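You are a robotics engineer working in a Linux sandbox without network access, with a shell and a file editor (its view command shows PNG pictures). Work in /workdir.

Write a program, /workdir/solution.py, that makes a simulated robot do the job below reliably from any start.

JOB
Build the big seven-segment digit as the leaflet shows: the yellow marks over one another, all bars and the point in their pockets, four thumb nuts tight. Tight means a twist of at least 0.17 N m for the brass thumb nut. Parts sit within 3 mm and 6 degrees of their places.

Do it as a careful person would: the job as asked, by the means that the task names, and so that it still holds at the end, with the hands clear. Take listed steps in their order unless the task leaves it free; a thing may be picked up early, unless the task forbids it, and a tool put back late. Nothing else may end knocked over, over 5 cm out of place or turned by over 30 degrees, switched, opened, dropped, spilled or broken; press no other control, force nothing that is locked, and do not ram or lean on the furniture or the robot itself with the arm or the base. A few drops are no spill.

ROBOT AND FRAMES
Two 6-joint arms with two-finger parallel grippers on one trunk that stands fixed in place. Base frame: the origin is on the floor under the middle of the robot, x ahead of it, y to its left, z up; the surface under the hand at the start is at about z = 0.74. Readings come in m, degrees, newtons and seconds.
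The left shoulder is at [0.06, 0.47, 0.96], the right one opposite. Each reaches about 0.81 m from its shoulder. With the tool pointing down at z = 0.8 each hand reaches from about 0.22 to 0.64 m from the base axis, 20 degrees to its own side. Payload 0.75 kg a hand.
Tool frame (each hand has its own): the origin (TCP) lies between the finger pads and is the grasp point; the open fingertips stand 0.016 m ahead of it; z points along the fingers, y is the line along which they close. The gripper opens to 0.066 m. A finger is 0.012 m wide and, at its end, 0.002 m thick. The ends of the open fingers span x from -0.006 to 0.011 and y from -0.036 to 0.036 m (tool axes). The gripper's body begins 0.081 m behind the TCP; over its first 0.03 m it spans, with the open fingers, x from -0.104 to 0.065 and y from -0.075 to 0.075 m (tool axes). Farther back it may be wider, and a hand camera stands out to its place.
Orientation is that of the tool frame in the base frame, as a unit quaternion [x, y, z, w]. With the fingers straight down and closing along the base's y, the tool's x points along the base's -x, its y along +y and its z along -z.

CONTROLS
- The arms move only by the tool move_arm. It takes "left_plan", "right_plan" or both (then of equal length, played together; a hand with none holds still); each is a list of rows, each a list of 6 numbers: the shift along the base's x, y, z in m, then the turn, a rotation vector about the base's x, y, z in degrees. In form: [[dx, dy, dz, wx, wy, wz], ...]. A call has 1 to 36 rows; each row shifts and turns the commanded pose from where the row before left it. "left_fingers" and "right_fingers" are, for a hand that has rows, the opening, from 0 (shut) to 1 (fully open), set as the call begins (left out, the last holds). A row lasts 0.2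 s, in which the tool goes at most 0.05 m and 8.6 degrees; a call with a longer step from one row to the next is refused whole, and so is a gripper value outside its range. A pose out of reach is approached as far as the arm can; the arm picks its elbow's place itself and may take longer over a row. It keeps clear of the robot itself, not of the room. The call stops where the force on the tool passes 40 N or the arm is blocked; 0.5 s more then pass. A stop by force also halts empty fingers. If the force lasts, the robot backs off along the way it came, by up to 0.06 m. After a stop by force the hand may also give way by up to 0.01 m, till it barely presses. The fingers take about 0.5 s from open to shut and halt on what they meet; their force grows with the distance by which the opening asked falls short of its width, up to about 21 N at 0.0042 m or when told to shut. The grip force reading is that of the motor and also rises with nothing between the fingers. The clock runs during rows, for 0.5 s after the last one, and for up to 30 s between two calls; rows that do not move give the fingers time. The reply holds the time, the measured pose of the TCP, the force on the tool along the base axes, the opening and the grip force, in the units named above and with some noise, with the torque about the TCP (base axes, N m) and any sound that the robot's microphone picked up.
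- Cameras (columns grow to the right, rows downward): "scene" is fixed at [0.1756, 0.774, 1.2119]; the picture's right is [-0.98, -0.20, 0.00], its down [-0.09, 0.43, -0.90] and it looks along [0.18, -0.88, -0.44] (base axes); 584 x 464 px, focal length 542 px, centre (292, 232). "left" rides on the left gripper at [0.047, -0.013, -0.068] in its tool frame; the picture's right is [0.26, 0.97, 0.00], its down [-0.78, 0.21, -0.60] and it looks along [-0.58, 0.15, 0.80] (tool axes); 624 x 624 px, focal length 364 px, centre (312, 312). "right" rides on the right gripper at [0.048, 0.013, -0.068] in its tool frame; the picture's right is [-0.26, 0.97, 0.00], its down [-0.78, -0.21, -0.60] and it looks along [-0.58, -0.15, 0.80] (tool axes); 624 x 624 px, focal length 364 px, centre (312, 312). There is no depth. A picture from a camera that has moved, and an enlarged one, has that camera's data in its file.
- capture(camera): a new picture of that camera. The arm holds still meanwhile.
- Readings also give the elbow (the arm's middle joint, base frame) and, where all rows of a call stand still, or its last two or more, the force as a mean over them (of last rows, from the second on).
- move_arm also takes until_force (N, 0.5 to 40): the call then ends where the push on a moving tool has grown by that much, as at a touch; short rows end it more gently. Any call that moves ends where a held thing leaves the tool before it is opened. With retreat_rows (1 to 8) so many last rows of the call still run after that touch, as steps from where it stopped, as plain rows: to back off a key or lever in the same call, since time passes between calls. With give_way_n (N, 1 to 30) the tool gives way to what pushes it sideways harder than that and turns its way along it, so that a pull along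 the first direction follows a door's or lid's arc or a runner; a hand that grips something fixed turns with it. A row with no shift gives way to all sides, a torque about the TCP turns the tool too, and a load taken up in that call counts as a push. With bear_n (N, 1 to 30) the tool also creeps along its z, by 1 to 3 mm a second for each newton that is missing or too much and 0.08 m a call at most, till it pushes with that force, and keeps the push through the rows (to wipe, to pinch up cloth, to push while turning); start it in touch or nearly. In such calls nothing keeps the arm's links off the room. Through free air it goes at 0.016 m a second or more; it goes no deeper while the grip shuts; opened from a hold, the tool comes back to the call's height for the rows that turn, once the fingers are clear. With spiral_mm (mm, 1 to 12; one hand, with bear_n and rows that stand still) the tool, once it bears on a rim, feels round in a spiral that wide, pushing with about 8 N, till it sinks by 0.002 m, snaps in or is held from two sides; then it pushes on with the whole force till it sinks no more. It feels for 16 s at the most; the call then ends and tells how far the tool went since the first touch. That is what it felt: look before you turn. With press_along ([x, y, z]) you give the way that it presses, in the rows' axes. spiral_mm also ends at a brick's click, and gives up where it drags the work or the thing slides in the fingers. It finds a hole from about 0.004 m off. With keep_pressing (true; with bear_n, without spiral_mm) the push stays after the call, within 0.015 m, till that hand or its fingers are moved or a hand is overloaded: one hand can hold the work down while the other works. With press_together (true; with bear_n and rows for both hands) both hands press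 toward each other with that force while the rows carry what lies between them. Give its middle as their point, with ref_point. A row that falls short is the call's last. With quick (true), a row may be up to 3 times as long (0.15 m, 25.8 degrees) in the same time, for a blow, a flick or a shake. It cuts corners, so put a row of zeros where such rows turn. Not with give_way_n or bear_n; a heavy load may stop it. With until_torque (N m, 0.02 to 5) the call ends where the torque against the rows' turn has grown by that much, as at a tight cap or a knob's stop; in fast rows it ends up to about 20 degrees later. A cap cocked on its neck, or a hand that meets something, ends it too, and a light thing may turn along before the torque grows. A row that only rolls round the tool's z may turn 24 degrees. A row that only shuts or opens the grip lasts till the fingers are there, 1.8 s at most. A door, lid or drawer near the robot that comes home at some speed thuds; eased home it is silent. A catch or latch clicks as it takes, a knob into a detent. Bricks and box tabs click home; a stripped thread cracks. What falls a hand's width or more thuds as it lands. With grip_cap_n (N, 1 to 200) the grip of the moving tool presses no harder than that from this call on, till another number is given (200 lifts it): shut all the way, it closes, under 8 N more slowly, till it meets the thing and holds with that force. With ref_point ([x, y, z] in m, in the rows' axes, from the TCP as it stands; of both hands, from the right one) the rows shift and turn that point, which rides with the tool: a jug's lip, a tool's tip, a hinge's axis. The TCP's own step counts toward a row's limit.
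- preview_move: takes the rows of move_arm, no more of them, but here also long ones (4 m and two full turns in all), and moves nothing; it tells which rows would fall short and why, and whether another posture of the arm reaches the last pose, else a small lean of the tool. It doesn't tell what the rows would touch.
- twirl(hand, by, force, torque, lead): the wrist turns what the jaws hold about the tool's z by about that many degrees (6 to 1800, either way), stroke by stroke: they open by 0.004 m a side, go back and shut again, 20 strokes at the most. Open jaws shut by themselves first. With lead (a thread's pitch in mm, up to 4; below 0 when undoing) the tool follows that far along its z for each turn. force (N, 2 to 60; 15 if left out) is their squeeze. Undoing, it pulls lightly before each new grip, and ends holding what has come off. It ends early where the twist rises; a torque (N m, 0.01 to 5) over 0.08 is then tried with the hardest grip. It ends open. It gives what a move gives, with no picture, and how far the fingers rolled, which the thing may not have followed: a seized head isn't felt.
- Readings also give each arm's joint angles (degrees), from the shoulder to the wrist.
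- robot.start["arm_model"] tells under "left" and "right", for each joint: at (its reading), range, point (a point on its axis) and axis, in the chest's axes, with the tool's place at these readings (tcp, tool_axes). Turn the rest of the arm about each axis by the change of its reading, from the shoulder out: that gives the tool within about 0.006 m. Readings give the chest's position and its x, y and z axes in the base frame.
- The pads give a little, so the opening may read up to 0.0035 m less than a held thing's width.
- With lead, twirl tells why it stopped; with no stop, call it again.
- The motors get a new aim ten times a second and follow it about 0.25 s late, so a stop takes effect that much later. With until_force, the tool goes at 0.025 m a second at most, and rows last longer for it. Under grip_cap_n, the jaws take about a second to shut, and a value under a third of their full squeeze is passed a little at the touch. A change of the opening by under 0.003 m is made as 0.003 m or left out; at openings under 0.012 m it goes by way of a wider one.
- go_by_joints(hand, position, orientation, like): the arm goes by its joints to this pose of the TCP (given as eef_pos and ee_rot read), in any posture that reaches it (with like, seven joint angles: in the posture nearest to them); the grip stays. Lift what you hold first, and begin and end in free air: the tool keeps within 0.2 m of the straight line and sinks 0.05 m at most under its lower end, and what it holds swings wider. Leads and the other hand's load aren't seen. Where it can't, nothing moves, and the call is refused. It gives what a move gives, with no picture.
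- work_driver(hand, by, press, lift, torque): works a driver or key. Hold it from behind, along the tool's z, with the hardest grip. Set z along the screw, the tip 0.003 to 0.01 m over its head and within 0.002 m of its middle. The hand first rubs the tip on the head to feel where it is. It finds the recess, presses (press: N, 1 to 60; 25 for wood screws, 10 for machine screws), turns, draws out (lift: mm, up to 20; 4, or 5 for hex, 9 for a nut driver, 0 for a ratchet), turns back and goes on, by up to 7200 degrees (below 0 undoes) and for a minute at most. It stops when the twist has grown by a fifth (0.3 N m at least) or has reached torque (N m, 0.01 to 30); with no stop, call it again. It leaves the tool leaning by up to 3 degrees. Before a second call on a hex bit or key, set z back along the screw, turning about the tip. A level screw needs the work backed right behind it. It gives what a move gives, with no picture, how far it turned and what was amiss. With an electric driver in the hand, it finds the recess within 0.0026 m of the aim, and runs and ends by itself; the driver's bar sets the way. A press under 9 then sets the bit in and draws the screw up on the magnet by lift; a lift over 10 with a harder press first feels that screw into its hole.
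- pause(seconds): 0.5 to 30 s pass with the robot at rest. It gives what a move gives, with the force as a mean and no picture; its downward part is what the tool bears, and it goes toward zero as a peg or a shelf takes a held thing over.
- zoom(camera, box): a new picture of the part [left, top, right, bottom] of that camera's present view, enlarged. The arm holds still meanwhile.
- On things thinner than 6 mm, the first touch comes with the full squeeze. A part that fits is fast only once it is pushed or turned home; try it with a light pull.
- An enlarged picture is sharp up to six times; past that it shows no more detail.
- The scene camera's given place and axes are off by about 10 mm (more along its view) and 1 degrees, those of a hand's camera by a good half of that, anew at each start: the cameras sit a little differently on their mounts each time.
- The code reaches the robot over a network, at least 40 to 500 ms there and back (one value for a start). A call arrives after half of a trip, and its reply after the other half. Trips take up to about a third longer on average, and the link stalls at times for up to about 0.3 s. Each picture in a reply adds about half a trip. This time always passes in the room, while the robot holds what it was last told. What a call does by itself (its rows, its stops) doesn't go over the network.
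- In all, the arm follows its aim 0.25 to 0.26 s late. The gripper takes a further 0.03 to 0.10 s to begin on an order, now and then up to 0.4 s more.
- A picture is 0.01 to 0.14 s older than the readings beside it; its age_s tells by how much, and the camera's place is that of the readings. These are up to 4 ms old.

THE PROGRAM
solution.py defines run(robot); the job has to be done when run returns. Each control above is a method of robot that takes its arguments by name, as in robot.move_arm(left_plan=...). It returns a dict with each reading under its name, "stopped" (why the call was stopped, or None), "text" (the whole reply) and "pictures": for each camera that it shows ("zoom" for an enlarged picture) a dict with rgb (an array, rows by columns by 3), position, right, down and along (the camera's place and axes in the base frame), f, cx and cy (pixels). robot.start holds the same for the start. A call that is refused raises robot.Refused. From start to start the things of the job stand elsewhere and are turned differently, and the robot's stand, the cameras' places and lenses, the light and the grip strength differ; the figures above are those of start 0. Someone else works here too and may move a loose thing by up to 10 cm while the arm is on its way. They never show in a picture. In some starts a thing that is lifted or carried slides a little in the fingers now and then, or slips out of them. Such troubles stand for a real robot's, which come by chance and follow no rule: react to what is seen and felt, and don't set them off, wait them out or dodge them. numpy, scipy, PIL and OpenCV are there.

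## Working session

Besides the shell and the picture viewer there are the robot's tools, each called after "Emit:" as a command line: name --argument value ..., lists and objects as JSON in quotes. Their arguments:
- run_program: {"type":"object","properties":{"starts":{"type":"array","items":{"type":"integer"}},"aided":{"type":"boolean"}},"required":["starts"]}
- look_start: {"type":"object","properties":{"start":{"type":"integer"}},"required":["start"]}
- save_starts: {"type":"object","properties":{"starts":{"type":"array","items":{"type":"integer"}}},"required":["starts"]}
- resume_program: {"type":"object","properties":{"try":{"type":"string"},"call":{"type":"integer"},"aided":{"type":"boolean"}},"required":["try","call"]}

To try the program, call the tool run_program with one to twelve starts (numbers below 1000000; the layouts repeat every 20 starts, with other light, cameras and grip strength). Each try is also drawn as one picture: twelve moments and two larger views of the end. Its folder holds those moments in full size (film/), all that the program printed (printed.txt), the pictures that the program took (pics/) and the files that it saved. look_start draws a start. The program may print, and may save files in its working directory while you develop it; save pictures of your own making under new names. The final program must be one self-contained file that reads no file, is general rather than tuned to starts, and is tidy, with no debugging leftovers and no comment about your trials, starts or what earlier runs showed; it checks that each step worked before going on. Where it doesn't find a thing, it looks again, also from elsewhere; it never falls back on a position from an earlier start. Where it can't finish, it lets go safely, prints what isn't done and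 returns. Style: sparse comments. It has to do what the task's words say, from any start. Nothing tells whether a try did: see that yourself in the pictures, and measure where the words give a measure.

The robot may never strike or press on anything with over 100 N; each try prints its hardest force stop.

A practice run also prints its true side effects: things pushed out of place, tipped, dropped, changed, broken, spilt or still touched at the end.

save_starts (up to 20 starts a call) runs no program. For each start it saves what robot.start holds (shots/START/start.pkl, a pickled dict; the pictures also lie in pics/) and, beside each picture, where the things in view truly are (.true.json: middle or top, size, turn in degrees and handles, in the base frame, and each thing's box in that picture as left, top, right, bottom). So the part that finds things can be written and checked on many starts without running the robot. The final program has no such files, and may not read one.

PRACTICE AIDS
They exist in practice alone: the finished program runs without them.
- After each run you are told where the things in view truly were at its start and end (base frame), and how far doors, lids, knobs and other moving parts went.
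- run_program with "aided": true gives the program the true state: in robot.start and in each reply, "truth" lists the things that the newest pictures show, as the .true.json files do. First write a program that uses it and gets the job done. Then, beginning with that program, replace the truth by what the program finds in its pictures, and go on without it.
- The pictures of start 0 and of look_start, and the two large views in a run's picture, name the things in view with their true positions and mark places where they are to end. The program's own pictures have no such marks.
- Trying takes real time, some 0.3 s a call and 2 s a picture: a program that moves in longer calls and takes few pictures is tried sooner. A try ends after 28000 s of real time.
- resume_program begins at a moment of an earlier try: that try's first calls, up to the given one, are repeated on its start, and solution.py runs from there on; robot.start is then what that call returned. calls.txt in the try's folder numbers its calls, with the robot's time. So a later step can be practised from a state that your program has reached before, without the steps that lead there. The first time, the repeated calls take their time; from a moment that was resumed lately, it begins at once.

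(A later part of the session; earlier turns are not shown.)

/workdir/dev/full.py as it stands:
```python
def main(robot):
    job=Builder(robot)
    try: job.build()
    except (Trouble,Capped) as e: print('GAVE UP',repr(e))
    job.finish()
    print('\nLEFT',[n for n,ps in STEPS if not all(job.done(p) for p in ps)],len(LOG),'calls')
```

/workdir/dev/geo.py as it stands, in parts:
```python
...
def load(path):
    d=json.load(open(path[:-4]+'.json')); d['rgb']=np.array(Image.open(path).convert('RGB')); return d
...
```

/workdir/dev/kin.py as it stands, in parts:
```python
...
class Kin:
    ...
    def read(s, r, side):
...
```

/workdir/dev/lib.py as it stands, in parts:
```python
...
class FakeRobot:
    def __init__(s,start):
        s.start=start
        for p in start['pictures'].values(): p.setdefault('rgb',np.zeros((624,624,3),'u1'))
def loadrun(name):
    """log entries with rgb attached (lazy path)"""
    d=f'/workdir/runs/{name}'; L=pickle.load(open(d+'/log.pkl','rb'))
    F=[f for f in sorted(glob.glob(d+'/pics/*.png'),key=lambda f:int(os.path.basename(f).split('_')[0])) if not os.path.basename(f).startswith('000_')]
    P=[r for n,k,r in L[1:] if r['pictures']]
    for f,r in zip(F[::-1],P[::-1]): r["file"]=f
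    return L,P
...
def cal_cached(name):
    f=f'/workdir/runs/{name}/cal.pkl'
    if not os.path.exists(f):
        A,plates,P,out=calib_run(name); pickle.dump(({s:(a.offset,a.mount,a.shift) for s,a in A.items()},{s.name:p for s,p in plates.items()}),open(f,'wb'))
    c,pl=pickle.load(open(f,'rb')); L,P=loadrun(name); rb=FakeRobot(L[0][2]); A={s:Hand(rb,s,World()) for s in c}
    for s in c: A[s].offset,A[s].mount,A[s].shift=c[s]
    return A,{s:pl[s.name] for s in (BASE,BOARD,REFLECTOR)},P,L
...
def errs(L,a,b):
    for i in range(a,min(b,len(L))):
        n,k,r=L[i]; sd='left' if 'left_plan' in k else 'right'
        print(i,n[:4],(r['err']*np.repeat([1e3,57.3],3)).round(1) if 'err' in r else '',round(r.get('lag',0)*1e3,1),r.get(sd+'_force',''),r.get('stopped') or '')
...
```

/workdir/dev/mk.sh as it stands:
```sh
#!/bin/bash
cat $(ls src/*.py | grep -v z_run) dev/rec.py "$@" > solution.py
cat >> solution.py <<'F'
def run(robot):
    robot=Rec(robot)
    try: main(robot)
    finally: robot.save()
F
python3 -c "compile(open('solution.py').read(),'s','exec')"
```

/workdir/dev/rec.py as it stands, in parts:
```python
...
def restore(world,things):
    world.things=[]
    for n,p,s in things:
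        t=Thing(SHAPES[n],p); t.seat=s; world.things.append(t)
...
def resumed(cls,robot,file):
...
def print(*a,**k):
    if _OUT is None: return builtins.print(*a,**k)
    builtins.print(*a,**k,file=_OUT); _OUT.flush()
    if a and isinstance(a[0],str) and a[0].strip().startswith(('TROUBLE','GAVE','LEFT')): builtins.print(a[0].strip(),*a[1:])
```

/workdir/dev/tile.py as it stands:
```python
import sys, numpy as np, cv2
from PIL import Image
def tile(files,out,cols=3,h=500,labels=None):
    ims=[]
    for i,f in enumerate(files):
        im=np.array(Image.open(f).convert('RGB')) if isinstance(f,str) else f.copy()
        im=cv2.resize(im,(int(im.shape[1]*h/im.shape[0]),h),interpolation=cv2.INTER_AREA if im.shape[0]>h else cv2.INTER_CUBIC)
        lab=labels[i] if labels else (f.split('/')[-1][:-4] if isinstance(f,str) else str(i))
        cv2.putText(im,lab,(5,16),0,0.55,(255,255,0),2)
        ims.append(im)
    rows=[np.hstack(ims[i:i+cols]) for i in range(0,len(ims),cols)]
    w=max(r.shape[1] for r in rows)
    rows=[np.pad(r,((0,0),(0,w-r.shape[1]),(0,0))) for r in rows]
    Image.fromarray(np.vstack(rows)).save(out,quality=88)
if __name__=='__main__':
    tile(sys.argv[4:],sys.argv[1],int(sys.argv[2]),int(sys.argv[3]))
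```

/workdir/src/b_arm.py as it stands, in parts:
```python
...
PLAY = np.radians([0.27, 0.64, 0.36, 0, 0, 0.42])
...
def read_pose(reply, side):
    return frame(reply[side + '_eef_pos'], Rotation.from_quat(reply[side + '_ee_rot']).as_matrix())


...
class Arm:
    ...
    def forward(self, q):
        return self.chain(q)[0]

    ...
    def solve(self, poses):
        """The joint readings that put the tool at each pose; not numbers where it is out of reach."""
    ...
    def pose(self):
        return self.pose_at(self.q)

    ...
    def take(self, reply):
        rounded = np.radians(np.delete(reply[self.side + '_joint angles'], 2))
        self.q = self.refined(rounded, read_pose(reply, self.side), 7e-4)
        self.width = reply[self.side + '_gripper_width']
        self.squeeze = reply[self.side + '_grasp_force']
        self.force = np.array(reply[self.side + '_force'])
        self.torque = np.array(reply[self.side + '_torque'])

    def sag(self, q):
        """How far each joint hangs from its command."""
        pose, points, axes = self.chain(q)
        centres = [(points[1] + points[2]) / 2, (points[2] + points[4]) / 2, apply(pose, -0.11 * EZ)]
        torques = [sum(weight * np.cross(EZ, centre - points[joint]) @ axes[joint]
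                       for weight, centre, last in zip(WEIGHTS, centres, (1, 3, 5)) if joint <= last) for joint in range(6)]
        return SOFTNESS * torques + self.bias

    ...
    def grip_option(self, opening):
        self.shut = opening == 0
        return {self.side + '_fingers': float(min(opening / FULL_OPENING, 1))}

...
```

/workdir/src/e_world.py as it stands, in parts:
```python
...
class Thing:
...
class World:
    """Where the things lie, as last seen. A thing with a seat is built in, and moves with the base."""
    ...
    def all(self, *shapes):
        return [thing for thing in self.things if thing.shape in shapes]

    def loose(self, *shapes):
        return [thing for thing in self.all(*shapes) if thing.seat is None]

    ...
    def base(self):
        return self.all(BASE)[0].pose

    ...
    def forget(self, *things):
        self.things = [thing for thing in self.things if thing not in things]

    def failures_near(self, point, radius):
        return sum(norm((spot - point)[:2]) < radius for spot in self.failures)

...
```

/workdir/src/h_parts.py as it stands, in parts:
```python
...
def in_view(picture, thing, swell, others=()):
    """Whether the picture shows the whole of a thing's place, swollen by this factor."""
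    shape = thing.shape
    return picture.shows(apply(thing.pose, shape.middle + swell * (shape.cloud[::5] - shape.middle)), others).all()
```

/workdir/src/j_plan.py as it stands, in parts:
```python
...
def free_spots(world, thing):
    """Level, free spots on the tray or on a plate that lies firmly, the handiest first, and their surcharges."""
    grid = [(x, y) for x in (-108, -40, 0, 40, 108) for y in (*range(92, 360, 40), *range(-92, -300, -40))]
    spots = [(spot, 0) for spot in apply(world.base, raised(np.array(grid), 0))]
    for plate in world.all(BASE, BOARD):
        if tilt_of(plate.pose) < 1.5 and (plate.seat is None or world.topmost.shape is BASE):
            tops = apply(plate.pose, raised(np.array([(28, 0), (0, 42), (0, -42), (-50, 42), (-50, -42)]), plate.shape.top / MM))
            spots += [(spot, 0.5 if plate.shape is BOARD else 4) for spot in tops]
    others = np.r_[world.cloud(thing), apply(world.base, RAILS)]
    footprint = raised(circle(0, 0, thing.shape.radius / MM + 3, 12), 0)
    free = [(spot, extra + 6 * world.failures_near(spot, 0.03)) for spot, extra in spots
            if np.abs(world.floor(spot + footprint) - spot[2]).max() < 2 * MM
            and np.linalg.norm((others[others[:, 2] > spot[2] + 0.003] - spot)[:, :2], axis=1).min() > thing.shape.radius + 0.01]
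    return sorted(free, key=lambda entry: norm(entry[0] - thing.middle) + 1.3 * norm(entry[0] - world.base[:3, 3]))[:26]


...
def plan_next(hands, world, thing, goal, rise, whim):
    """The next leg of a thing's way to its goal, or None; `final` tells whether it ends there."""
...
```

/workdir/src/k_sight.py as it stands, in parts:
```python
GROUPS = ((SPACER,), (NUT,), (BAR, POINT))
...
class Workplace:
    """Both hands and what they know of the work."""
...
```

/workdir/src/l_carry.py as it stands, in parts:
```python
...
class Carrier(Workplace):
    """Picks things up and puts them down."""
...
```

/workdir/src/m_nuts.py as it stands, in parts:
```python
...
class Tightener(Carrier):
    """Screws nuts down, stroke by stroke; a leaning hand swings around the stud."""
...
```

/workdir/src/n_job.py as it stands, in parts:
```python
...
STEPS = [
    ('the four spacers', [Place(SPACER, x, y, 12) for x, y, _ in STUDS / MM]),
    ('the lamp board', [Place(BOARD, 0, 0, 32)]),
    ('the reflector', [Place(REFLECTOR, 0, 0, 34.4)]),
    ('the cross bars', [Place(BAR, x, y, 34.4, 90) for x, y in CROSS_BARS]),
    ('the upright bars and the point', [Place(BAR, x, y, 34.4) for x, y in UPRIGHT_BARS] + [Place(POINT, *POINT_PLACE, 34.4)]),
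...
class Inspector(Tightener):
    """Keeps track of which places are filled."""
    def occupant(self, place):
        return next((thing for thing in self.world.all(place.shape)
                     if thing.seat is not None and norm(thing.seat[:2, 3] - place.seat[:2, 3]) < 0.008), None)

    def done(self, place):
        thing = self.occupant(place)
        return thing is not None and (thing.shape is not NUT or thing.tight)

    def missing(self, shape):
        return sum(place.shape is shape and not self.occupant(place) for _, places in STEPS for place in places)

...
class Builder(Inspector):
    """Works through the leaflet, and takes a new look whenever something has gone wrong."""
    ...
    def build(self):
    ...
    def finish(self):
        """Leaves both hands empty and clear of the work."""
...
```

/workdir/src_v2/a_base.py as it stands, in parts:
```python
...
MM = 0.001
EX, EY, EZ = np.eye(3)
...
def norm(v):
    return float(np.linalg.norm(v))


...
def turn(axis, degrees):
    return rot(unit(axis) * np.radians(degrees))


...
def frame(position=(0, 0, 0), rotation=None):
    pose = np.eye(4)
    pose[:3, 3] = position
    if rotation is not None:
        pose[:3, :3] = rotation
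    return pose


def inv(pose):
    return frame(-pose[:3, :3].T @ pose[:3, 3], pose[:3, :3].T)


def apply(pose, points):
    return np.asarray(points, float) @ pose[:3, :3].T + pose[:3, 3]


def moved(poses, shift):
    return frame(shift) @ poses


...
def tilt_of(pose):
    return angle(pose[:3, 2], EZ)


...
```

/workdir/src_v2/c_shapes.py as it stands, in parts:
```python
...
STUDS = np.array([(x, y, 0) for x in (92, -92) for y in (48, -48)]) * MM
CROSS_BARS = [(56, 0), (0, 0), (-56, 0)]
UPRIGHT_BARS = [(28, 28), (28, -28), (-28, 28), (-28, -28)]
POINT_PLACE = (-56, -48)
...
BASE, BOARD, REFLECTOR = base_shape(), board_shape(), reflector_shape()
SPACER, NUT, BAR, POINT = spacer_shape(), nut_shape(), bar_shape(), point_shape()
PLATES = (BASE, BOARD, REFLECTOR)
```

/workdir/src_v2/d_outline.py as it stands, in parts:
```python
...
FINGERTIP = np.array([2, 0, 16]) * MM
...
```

```bash
cd /workdir/dev; cat > p3.py <<'E'
from lib import *
n='012_start63'
A,plates,P,L=cal_cached(n); W=World(); restore(W,pickle.load(open(f'../runs/{n}/world.pkl','rb'))); H=list(A.values())
S=sorted(W.all(SPACER),key=lambda t:-tilt_of(t.pose))
for t,u in zip(S,STUDS): t.seat=frame(u+EZ*.012); t.pose=W.base@t.seat
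for sh,z in ((BOARD,.032),(REFLECTOR,.0344)):
    t=W.all(sh)[0]; t.seat=frame(EZ*z); t.pose=W.base@t.seat
B=W.all(BAR)
for i,(x,y) in enumerate(CROSS_BARS+UPRIGHT_BARS+[POINT_PLACE]):
    t=B[i%len(B)] if i<7 else W.all(POINT)[0]; seat=frame((x*MM,y*MM,.0344),turn(EZ,90*(i<3)))
    t.seat=seat; t.pose=W.base@seat
for t in W.all(NUT):
    print('nut',apply(inv(W.base),t.middle)*1e3,tilt_of(t.pose))
    goal=W.base@frame(STUDS[1]+EZ*.0605)
    keep=t.pose
    for leg in range(4):
        p=plan_next(H,W,t,goal,.04,0)
        if not p: print('  FAIL'); break
        print('  ',p.hand.side,p.cost,p.final,apply(inv(W.base),p.goal[:3,3])*1e3)
        if p.final: break
        t.pose=p.goal
    t.pose=keep
print([(s*1e3).round() for s in apply(inv(W.base),np.array([s for s,e in free_spots(W,t)]))[:,:2]])
E
python3 p3.py
```

```text
nut [-81.36 268.85   7.42] 2.158548537813924
   left 4.60954712961523 False [-108.  132.    0.]
   right 2.10499700091396 True [ 92.  -48.   60.5]
nut [-32.59 373.54  -1.44] 3.0972310660032822
   left 20.314044238449107 False [-108.  132.    0.]
   right 2.10499700091396 True [ 92.  -48.   60.5]
nut [-123.81  285.77    7.5 ] 2.2962839296841158
   left 4.610146336739859 False [-108.  132.    0.]
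   right 2.104997000913955 True [ 92.  -48.   60.5]
nut [ 63.2  389.94   3.92] 23.841664924040092
  FAIL
[array([ 0., 92.]), array([40., 92.]), array([  0., 132.]), array([ 40., 132.]), array([-40.,  92.]), array([ 40., 172.]), array([  0., 172.]), array([-40., 132.]), array([ 40., 212.]), array([ -0., 212.]), array([-40., 172.]), array([ 40., 252.]), array([ -0., 252.]), array([108., 132.]), array([ 40., 292.]), array([108.,  92.]), array([-40., 212.]), array([108., 172.]), array([108., 212.]), array([  0., 292.]), array([ 40., 332.]), array([108., 252.]), array([-40., 252.]), array([108., 292.]), array([  0., 332.]), array([-40., 292.])]
```

```bash
cd /workdir; python3 - <<'E'
import re
p='src/j_plan.py'; s=open(p).read()
s=s.replace('''    """Level, free spots on the tray or on a plate that lies firmly, the handiest first, and their surcharges."""''','''    """Level, free spots on the tray or on a plate that lies firmly, and their surcharges."""''')
s=s.replace('''    free = [(spot, extra + 6 * world.failures_near(spot, 0.03)) for spot, extra in spots
            if''','''    return [(spot, extra + 6 * world.failures_near(spot, 0.03) + norm(spot - thing.middle)) for spot, extra in spots
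            if''')
s=s.replace('''    return sorted(free, key=lambda entry: norm(entry[0] - thing.middle) + 1.3 * norm(entry[0] - world.base[:3, 3]))[:26]
''','')
open(p,'w').write(s)
E
cd dev; time python3 p3.py | head -12; time python3 p2.py 2>&1 | cut -c1-200 | grep -v "^  bars" | tail -120
```

```text
nut [-81.36 268.85   7.42] 2.158548537813924
   left 4.7491626461687435 False [-108.  132.    0.]
   right 2.10499700091396 True [ 92.  -48.   60.5]
nut [-32.59 373.54  -1.44] 3.0972310660032822
   left 20.567091370084288 False [-108.  132.    0.]
   right 2.10499700091396 True [ 92.  -48.   60.5]
nut [-123.81  285.77    7.5 ] 2.2962839296841158
   left 4.764913605372137 False [-108.  132.    0.]
   right 2.1049970009139622 True [ 92.  -48.   60.5]
nut [ 63.2  389.94   3.92] 23.841664924040092
   left 5.366839754301545 False [-108.  132.    0.]
   right 2.1049970009139574 True [ 92.  -48.   60.5]
012_start110 [ 0.54 -0.08]
  sp 1 l10.7/15,15@-20,121>r6.6/45,45 l5.4/15,15@-70,116>r1.8/30,30 l1.0/23,22 l4.8/15,15@-70,116>r1.1/22,22
  sp 0 l10.6/7,8@-70,116>r7.1/45,45 l5.2/7,8@-70,116>r1.8/30,30 l1.0/22,22 l4.6/7,8@-70,116>r1.1/22,22
   lamp board l7.8/8,7@-26,142>r3.9/38,38   reflector r1.8/15,15
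  nut 55 l8.5/3,38@-107,172>r4.1/45,45 l6.3/17,38@-107,132>r1.8/30,30 l1.7/17,37 l2.1/10,45
  strokes r -45.0 38 8 | r -37.5 90 38 | r 0.0 300 142 | r 0.0 300 142 | 
012_start135 [ 0.49 -0.09]
  sp 1 l6.4/16,15@0,113>r2.8/38,37 l4.7/16,15@-50,113>r1.0/22,22 l0.5/16,15 l3.1/38,37
  sp 0 l6.3/7,8@-50,113>r3.1/38,37 l4.2/7,8@-50,113>r1.0/22,22 l0.4/15,15 l3.1/37,37
   lamp board r4.4/38,38   reflector r0.2/7,8
  nut 7 l4.5/38,45 l3.5/7,0@-108,132>r0.7/15,15 l0.3/8,15 l2.3/31,37
  strokes r -37.5 68 30 | r -22.5 120 52 | r 0.0 300 142 | r 0.0 300 142 | 
012_start21 [0.39 0.02]
  sp 89 l5.1/46,45 l5.1/46,45 l5.1/46,45 l5.1/46,45
  sp 0 l0.1/7,8 l1.3/22,23 l0.0/0,0 l0.0/0,0
   lamp board l0.0/0,0   reflector r0.3/7,8
  nut 33 l0.6/11,22 l0.8/11,23 l0.6/11,22 l0.6/11,22
  strokes l 0.0 300 142 | r -15.0 120 52 | l 0.0 300 142 | l 0.0 300 142 | 
012_start42 [ 0.4  -0.07]
  sp 87 l7.6/14,0@0,332>l4.3/38,52 l8.5/14,0@-50,197>r4.5/45,45 l7.6/14,0@0,332>l4.3/37,52 l7.5/14,0@0,332>l4.2/45,45
  sp 0 l1.7/22,22 l3.2/0,0@-50,113>r0.1/0,0 l0.0/0,0 l1.0/22,22
   lamp board r0.5/15,15   reflector r0.0/0,0
  nut 35 l0.9/5,30 l3.4/20,15@-39,92>r0.0/0,0 l0.6/20,15 l0.6/12,22
  strokes r -15.0 120 52 | r 0.0 300 142 | l 0.0 300 142 | r 0.0 300 142 | 
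012_start63 [ 0.49 -0.03]
  sp 1 l3.0/37,38 l5.8/1,0@-50,113>r2.6/30,30 l0.1/1,0 l1.0/22,22
  sp 0 l3.0/37,38 l5.8/0,0@-50,113>r2.6/30,30 l0.1/0,0 l1.0/22,22
   lamp board l1.4/23,22   reflector r1.3/15,15
  nut 24 l1.8/17,37 l5.4/11,15@-107,132>r2.1/22,23 l0.5/11,15 l0.7/8,22
  strokes l -45.0 75 30 | r -37.5 105 45 | l 0.0 300 142 | r 0.0 300 142 | 
012_start84 [ 0.49 -0.04]
  sp 88 l7.6/5,0@-40,332>l5.0/52,37 l11.9/14,15@-50,42>r4.6/38,52 l5.0/40,52 l5.0/40,52
  sp 0 l3.2/37,37 l8.1/7,8@-50,42>r1.1/22,22 l0.1/7,7 l1.1/22,22
   lamp board l1.8/23,22   reflector r1.5/15,15
  nut 35 l1.5/6,37 l4.8/21,15@-108,132>r1.4/22,22 l0.7/21,15 l0.8/14,22
  strokes l -37.5 60 23 | r -30.0 105 45 | l 0.0 300 142 | r 0.0 300 142 | 
real	0m5.554s
user	0m7.970s
sys	0m0.343s

real	0m24.628s
user	0m30.451s
sys	0m0.429s
```

```bash
cd /workdir/dev; cat > smoke.py <<'E'
from lib import *
import random
name=sys.argv[1]; random.seed(int(sys.argv[2])); RATE=float(sys.argv[3])
L,P=loadrun(name)
class Sim:
    class Refused(Exception): pass
    def __init__(s,start):
        s.start=start; s.width={'left':.066,'right':.066}; s.n=0; s.rows=0; s.twist=0
        for p in start['pictures'].values(): p.setdefault('rgb',np.zeros((624,624,3),'u1'))
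    def reply(s):
        r=dict(stopped=None,pictures={}); s.n+=1
        for h in job.hands:
            sd=h.side; q=s.q[sd]; T=h.forward(q)
            r.update({sd+'_joint angles':np.insert(np.degrees(q),2,0).round(1),sd+'_eef_pos':T[:3,3],sd+'_ee_rot':Rotation.from_matrix(T[:3,:3]).as_quat(),sd+'_gripper_width':s.width[sd],sd+'_grasp_force':15,sd+'_force':[0,0,0],sd+'_torque':[0,0,s.twist]})
        return r
    def go_by_joints(s,**k): return s.reply()
    def move_arm(s,**k):
        sd='left' if 'left_plan' in k else 'right'; h=job.hands[sd=='right']
        plan=np.array(k[sd+'_plan']); s.rows+=len(plan)
        assert np.linalg.norm(plan[:,:3],axis=1).max()<=.05 and np.linalg.norm(plan[:,3:],axis=1).max()<=8.6,plan
        c=h.solve(moved(h.aim,h.shift))+h.offset
        assert np.isfinite(c).all()
        q=s.q[sd]; want=c+h.sag(c); d=want-q
        s.q[sd]=q+np.sign(d)*np.maximum(np.abs(d)-PLAY,0)
        if sd+'_fingers' in k:
            w=k[sd+'_fingers']*.066
            if w==0:
                tip=apply(h.pose,FINGERTIP); t=min(job.world.things,key=lambda t:norm(t.middle-tip)+(.03 if t.shape in PLATES else 0)+(t.shape is BASE))
                w=s.expect
            s.width[sd]=w
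        r=s.reply()
        if h.held and random.random()<RATE: r['stopped']='the held thing left the tool'; s.width[sd]=0; r[sd+'_gripper_width']=0
        elif random.random()<RATE/3: r['stopped']='force'
        return r
    def pic(s,camera):
        h=job.hands[camera=='right']; C=h.forward(s.q[camera])@h.nominal_mount
        return dict(rgb=np.zeros((8,8,3),'u1').repeat(78,0).repeat(78,1),f=364,cx=312,cy=312,position=C[:3,3],right=C[:3,0],down=C[:3,1],along=C[:3,2])
    def capture(s,camera): s.n+=1; return dict(pictures={camera:s.pic(camera)})
    def zoom(s,camera,box): s.n+=1; return dict(pictures={'zoom':s.pic(camera)})
sim=Sim(L[0][2]); job=resumed(Builder,sim,f'/workdir/runs/{name}/step0.ck'); sim.q={h.side:h.q for h in job.hands}
TRUE=[(t.shape,t.pose.copy()) for t in job.world.things]
class Fit:
    def __init__(s,shape,pictures,guess,*a,**k):
        s.shape,s.pose,s.support,s.matches=shape,guess.copy(),(.9 if random.random()>RATE*3 else .3),100
def observe(self,picture,groups=GROUPS):
    for shapes in groups:
        for t in self.world.loose(*shapes):
            if in_view(picture,t,.5) and not any(h.held is t for h in self.hands): self.world.forget(t); self.world.things.append(Thing(t.shape,t.pose))
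        for sh in shapes:
            if len(self.world.loose(sh))<self.missing(sh):
                c=[p for s_,p in TRUE if s_ is sh and all(norm(p[:3,3]-t.pose[:3,3])>.01 for t in self.world.loose(sh))]
                if c: self.world.things.append(Thing(sh,random.choice(c)))
Workplace.observe=observe
Workplace.plate_in=lambda self,p,shape: self.world.all(shape)[0].pose if self.world.all(shape) else None
_pick=Carrier.pick
def pick(self,thing,plan,e): sim.expect=plan.width-MM; return _pick(self,thing,plan,e)
Carrier.pick=pick
_stroke=Tightener.stroke
def stroke(self,st,nut,a,b): sim.expect=.023; sim.twist=.3 if nut.turned>2100 else 0; return _stroke(self,st,nut,a,b)
Tightener.stroke=stroke
_seat=Inspector.seat_shown
def seat_shown(self,place,p):
    seat,fit=_seat(self,place,p)
    return (seat if self.occupant(place) else None),fit
Inspector.seat_shown=seat_shown
Builder.prepare=lambda self: None
checkpoint=lambda *a: None
import io; buf=io.StringIO()
def print(*a,**k):
    builtins.print(*a,**k,file=buf)
    if a and isinstance(a[0],str) and a[0].strip().startswith(('TROUBLE','GAVE','LEFT','strokes','firm')): builtins.print(a[0].strip(),*a[1:],sim.n,sim.rows)
try: job.build()
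except Trouble as e: print('GAVE',e)
job.finish()
print('LEFT',[n for n,ps in STEPS if not all(job.done(p) for p in ps)])
open('/tmp/smoke.txt','w').write(buf.getvalue())
E
time python3 smoke.py 032_start210 1 0 2>&1 | tail -30
```

```text
TROUBLE the spacer has moved c56 
base s0.00 n0 [0.0 0.0 0.0 0.0 0.0 0.0] base s0.00 n0 [0.0 0.0 0.0 0.0 0.0 0.0] sits s0.00 n0 [-0.0 0.0 0.0 0.0 0.0 0.0] base s0.00 n0 [0.0 0.0 0.0 0.0 0.0 0.0] sits s0.00 n0 [-0.0 0.0 0.0 0.0 0.0 0.0] 
spacer [92.0, -48.0] c56 left relay 6.6 tilt 0 15,15 pick s0.00 [0.0 0.0 0.0 0.0 0.0 0.0] 
TROUBLE the spacer has moved c56 
base s0.00 n0 [0.0 0.0 0.0 0.0 0.0 0.0] base s0.00 n0 [0.0 0.0 0.0 0.0 0.0 0.0] sits s0.00 n0 [-0.0 0.0 0.0 0.0 0.0 0.0] base s0.00 n0 [0.0 0.0 0.0 0.0 0.0 0.0] sits s0.00 n0 [-0.0 0.0 0.0 0.0 0.0 0.0] 
spacer [92.0, -48.0] c56 left relay 7.3 tilt 34 18,22 pick s0.00 [0.0 0.0 0.0 0.0 0.0 0.0] 
TROUBLE the spacer has moved c56 
base s0.00 n0 [0.0 0.0 0.0 0.0 0.0 0.0] base s0.00 n0 [0.0 0.0 0.0 0.0 0.0 0.0] sits s0.00 n0 [-0.0 0.0 0.0 0.0 0.0 0.0] base s0.00 n0 [0.0 0.0 0.0 0.0 0.0 0.0] sits s0.00 n0 [-0.0 0.0 0.0 0.0 0.0 0.0] 
spacer [-92.0, 48.0] c56 left final 2.6 tilt 34 4,30 pick s0.00 [0.0 0.0 0.0 0.0 0.0 0.0] 
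TROUBLE the spacer has moved c56 
base s0.00 n0 [0.0 0.0 0.0 0.0 0.0 0.0] base s0.00 n0 [0.0 0.0 0.0 0.0 0.0 0.0] sits s0.00 n0 [-0.0 0.0 0.0 0.0 0.0 0.0] base s0.00 n0 [0.0 0.0 0.0 0.0 0.0 0.0] sits s0.00 n0 [-0.0 0.0 0.0 0.0 0.0 0.0] 
spacer [-92.0, 48.0] c56 left final 2.1 tilt 0 22,22 pick s0.00 [0.0 0.0 0.0 0.0 0.0 0.0] 
TROUBLE the spacer has moved c56 
base s0.00 n0 [0.0 0.0 0.0 0.0 0.0 0.0] base s0.00 n0 [0.0 0.0 0.0 0.0 0.0 0.0] sits s0.00 n0 [-0.0 0.0 0.0 0.0 0.0 0.0] base s0.00 n0 [0.0 0.0 0.0 0.0 0.0 0.0] sits s0.00 n0 [-0.0 0.0 0.0 0.0 0.0 0.0] 
spacer [-92.0, 48.0] c56 left final 2.1 tilt 0 22,22 pick s0.00 [0.0 0.0 0.0 0.0 0.0 0.0] 
TROUBLE the spacer has moved c56 
base s0.00 n0 [0.0 0.0 0.0 0.0 0.0 0.0] base s0.00 n0 [0.0 0.0 0.0 0.0 0.0 0.0] sits s0.00 n0 [-0.0 0.0 0.0 0.0 0.0 0.0] base s0.00 n0 [0.0 0.0 0.0 0.0 0.0 0.0] sits s0.00 n0 [-0.0 0.0 0.0 0.0 0.0 0.0] 
spacer [-92.0, 48.0] c56 left final 1.2 tilt 0 22,22 pick s0.00 [0.0 0.0 0.0 0.0 0.0 0.0] 
TROUBLE the spacer has moved c56 
base s0.00 n0 [0.0 0.0 0.0 0.0 0.0 0.0] base s0.00 n0 [0.0 0.0 0.0 0.0 0.0 0.0] sits s0.00 n0 [-0.0 0.0 0.0 0.0 0.0 0.0] base s0.00 n0 [0.0 0.0 0.0 0.0 0.0 0.0] sits s0.00 n0 [-0.0 0.0 0.0 0.0 0.0 0.0] 
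spacer [-92.0, -48.0] c56 left relay 5.8 tilt 34 22,15 pick s0.00 [0.0 0.0 0.0 0.0 0.0 0.0] 
TROUBLE the spacer has moved c56 
base s0.00 n0 [0.0 0.0 0.0 0.0 0.0 0.0] base s0.00 n0 [0.0 0.0 0.0 0.0 0.0 0.0] sits s0.00 n0 [-0.0 0.0 0.0 0.0 0.0 0.0] base s0.00 n0 [0.0 0.0 0.0 0.0 0.0 0.0] sits s0.00 n0 [-0.0 0.0 0.0 0.0 0.0 0.0] 
spacer [-92.0, -48.0] c56 left relay 5.5 tilt 0 8,8 pick s0.00 [0.0 0.0 0.0 0.0 0.0 0.0] 
TROUBLE the spacer has moved c56 
base s0.00 n0 [0.0 0.0 0.0 0.0 0.0 0.0] base s0.00 n0 [0.0 0.0 0.0 0.0 0.0 0.0] sits s0.00 n0 [-0.0 0.0 0.0 0.0 0.0 0.0] base s0.00 n0 [0.0 0.0 0.0 0.0 0.0 0.0] sits s0.00 n0 [-0.0 0.0 0.0 0.0 0.0 0.0] 
spacer [-92.0, -48.0] c56 left relay 5.8 tilt 0 22,22 pick s0.00 [0.0 0.0 0.0 0.0 0.0 0.0] 
TROUBLE the spacer has moved c56 
GAVE the spacer has moved 263 3487
LEFT ['the four spacers', 'the lamp board', 'the reflector', 'the cross bars', 'the upright bars and the point', 'the four tight nuts'] 266 3540
real	0m21.018s
user	0m20.591s
sys	0m0.498s
```

```bash
cd /workdir/dev; rm -f step*.ck; sed -i '1s/.*/exec(open("lib.py").read())/' smoke.py; time python3 smoke.py 032_start210 1 0 2>&1 | cut -c1-200 | tail -30
```

```text
strokes right -45.0 38 8 c56 [544.2 -77.8] 0.5 607 3433
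firm 3 854 5468
strokes right -37.5 90 38 c56 [544.2 -77.8] 0.5 911 5890
firm 3 1022 7262
strokes right 0.0 300 142 c56 [544.2 -77.8] 0.5 1052 7500
firm 3 1127 8345
strokes right 0.0 300 142 c56 [544.2 -77.8] 0.5 1158 8608
firm 3 1233 9435
LEFT [] 1238 9503
real	0m21.732s
user	0m23.928s
sys	0m0.444s
```

```bash
cd /workdir/dev; (for a in "032_start200 1 0.01" "032_start202 2 0.02" "032_start215 3 0.01"; do echo == $a; python3 smoke.py $a 2>&1 | cut -c1-260 | grep -v "^strokes\|^firm" | awk '!s[substr($0,1,42)]++' | tail -40; done)
```

```text
== 032_start200 1 0.01
TROUBLE the left arm stopped (the held thing left the tool) c58  14 99
LEFT [] 1014 7651
== 032_start202 2 0.02
TROUBLE the base has moved c56  17 161
TROUBLE the left arm stopped (the held thing left the tool) c56  89 649
TROUBLE the left arm stopped (force) c56  228 1587
TROUBLE the right arm stopped (the held thing left the tool) c56  449 2827
TROUBLE the right arm stopped (force) c56  490 3079
TROUBLE the nut has slid too far in the fingers c56  896 6033
LEFT [] 1341 10042
== 032_start215 3 0.01
TROUBLE the left arm stopped (the held thing left the tool) c52  161 992
TROUBLE the spacer has moved c52  212 1376
TROUBLE the right arm stopped (force) c52  468 2801
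TROUBLE the point has moved c52  564 3369
TROUBLE the right arm stopped (the held thing left the tool) c52  653 3912
LEFT [] 1297 10180
```

```bash
cd /workdir; rm -f dev/step*.ck; dev/mk.sh dev/full.py; rm -rf src_v3; cp -r src src_v3
```

```text
(no output)
```

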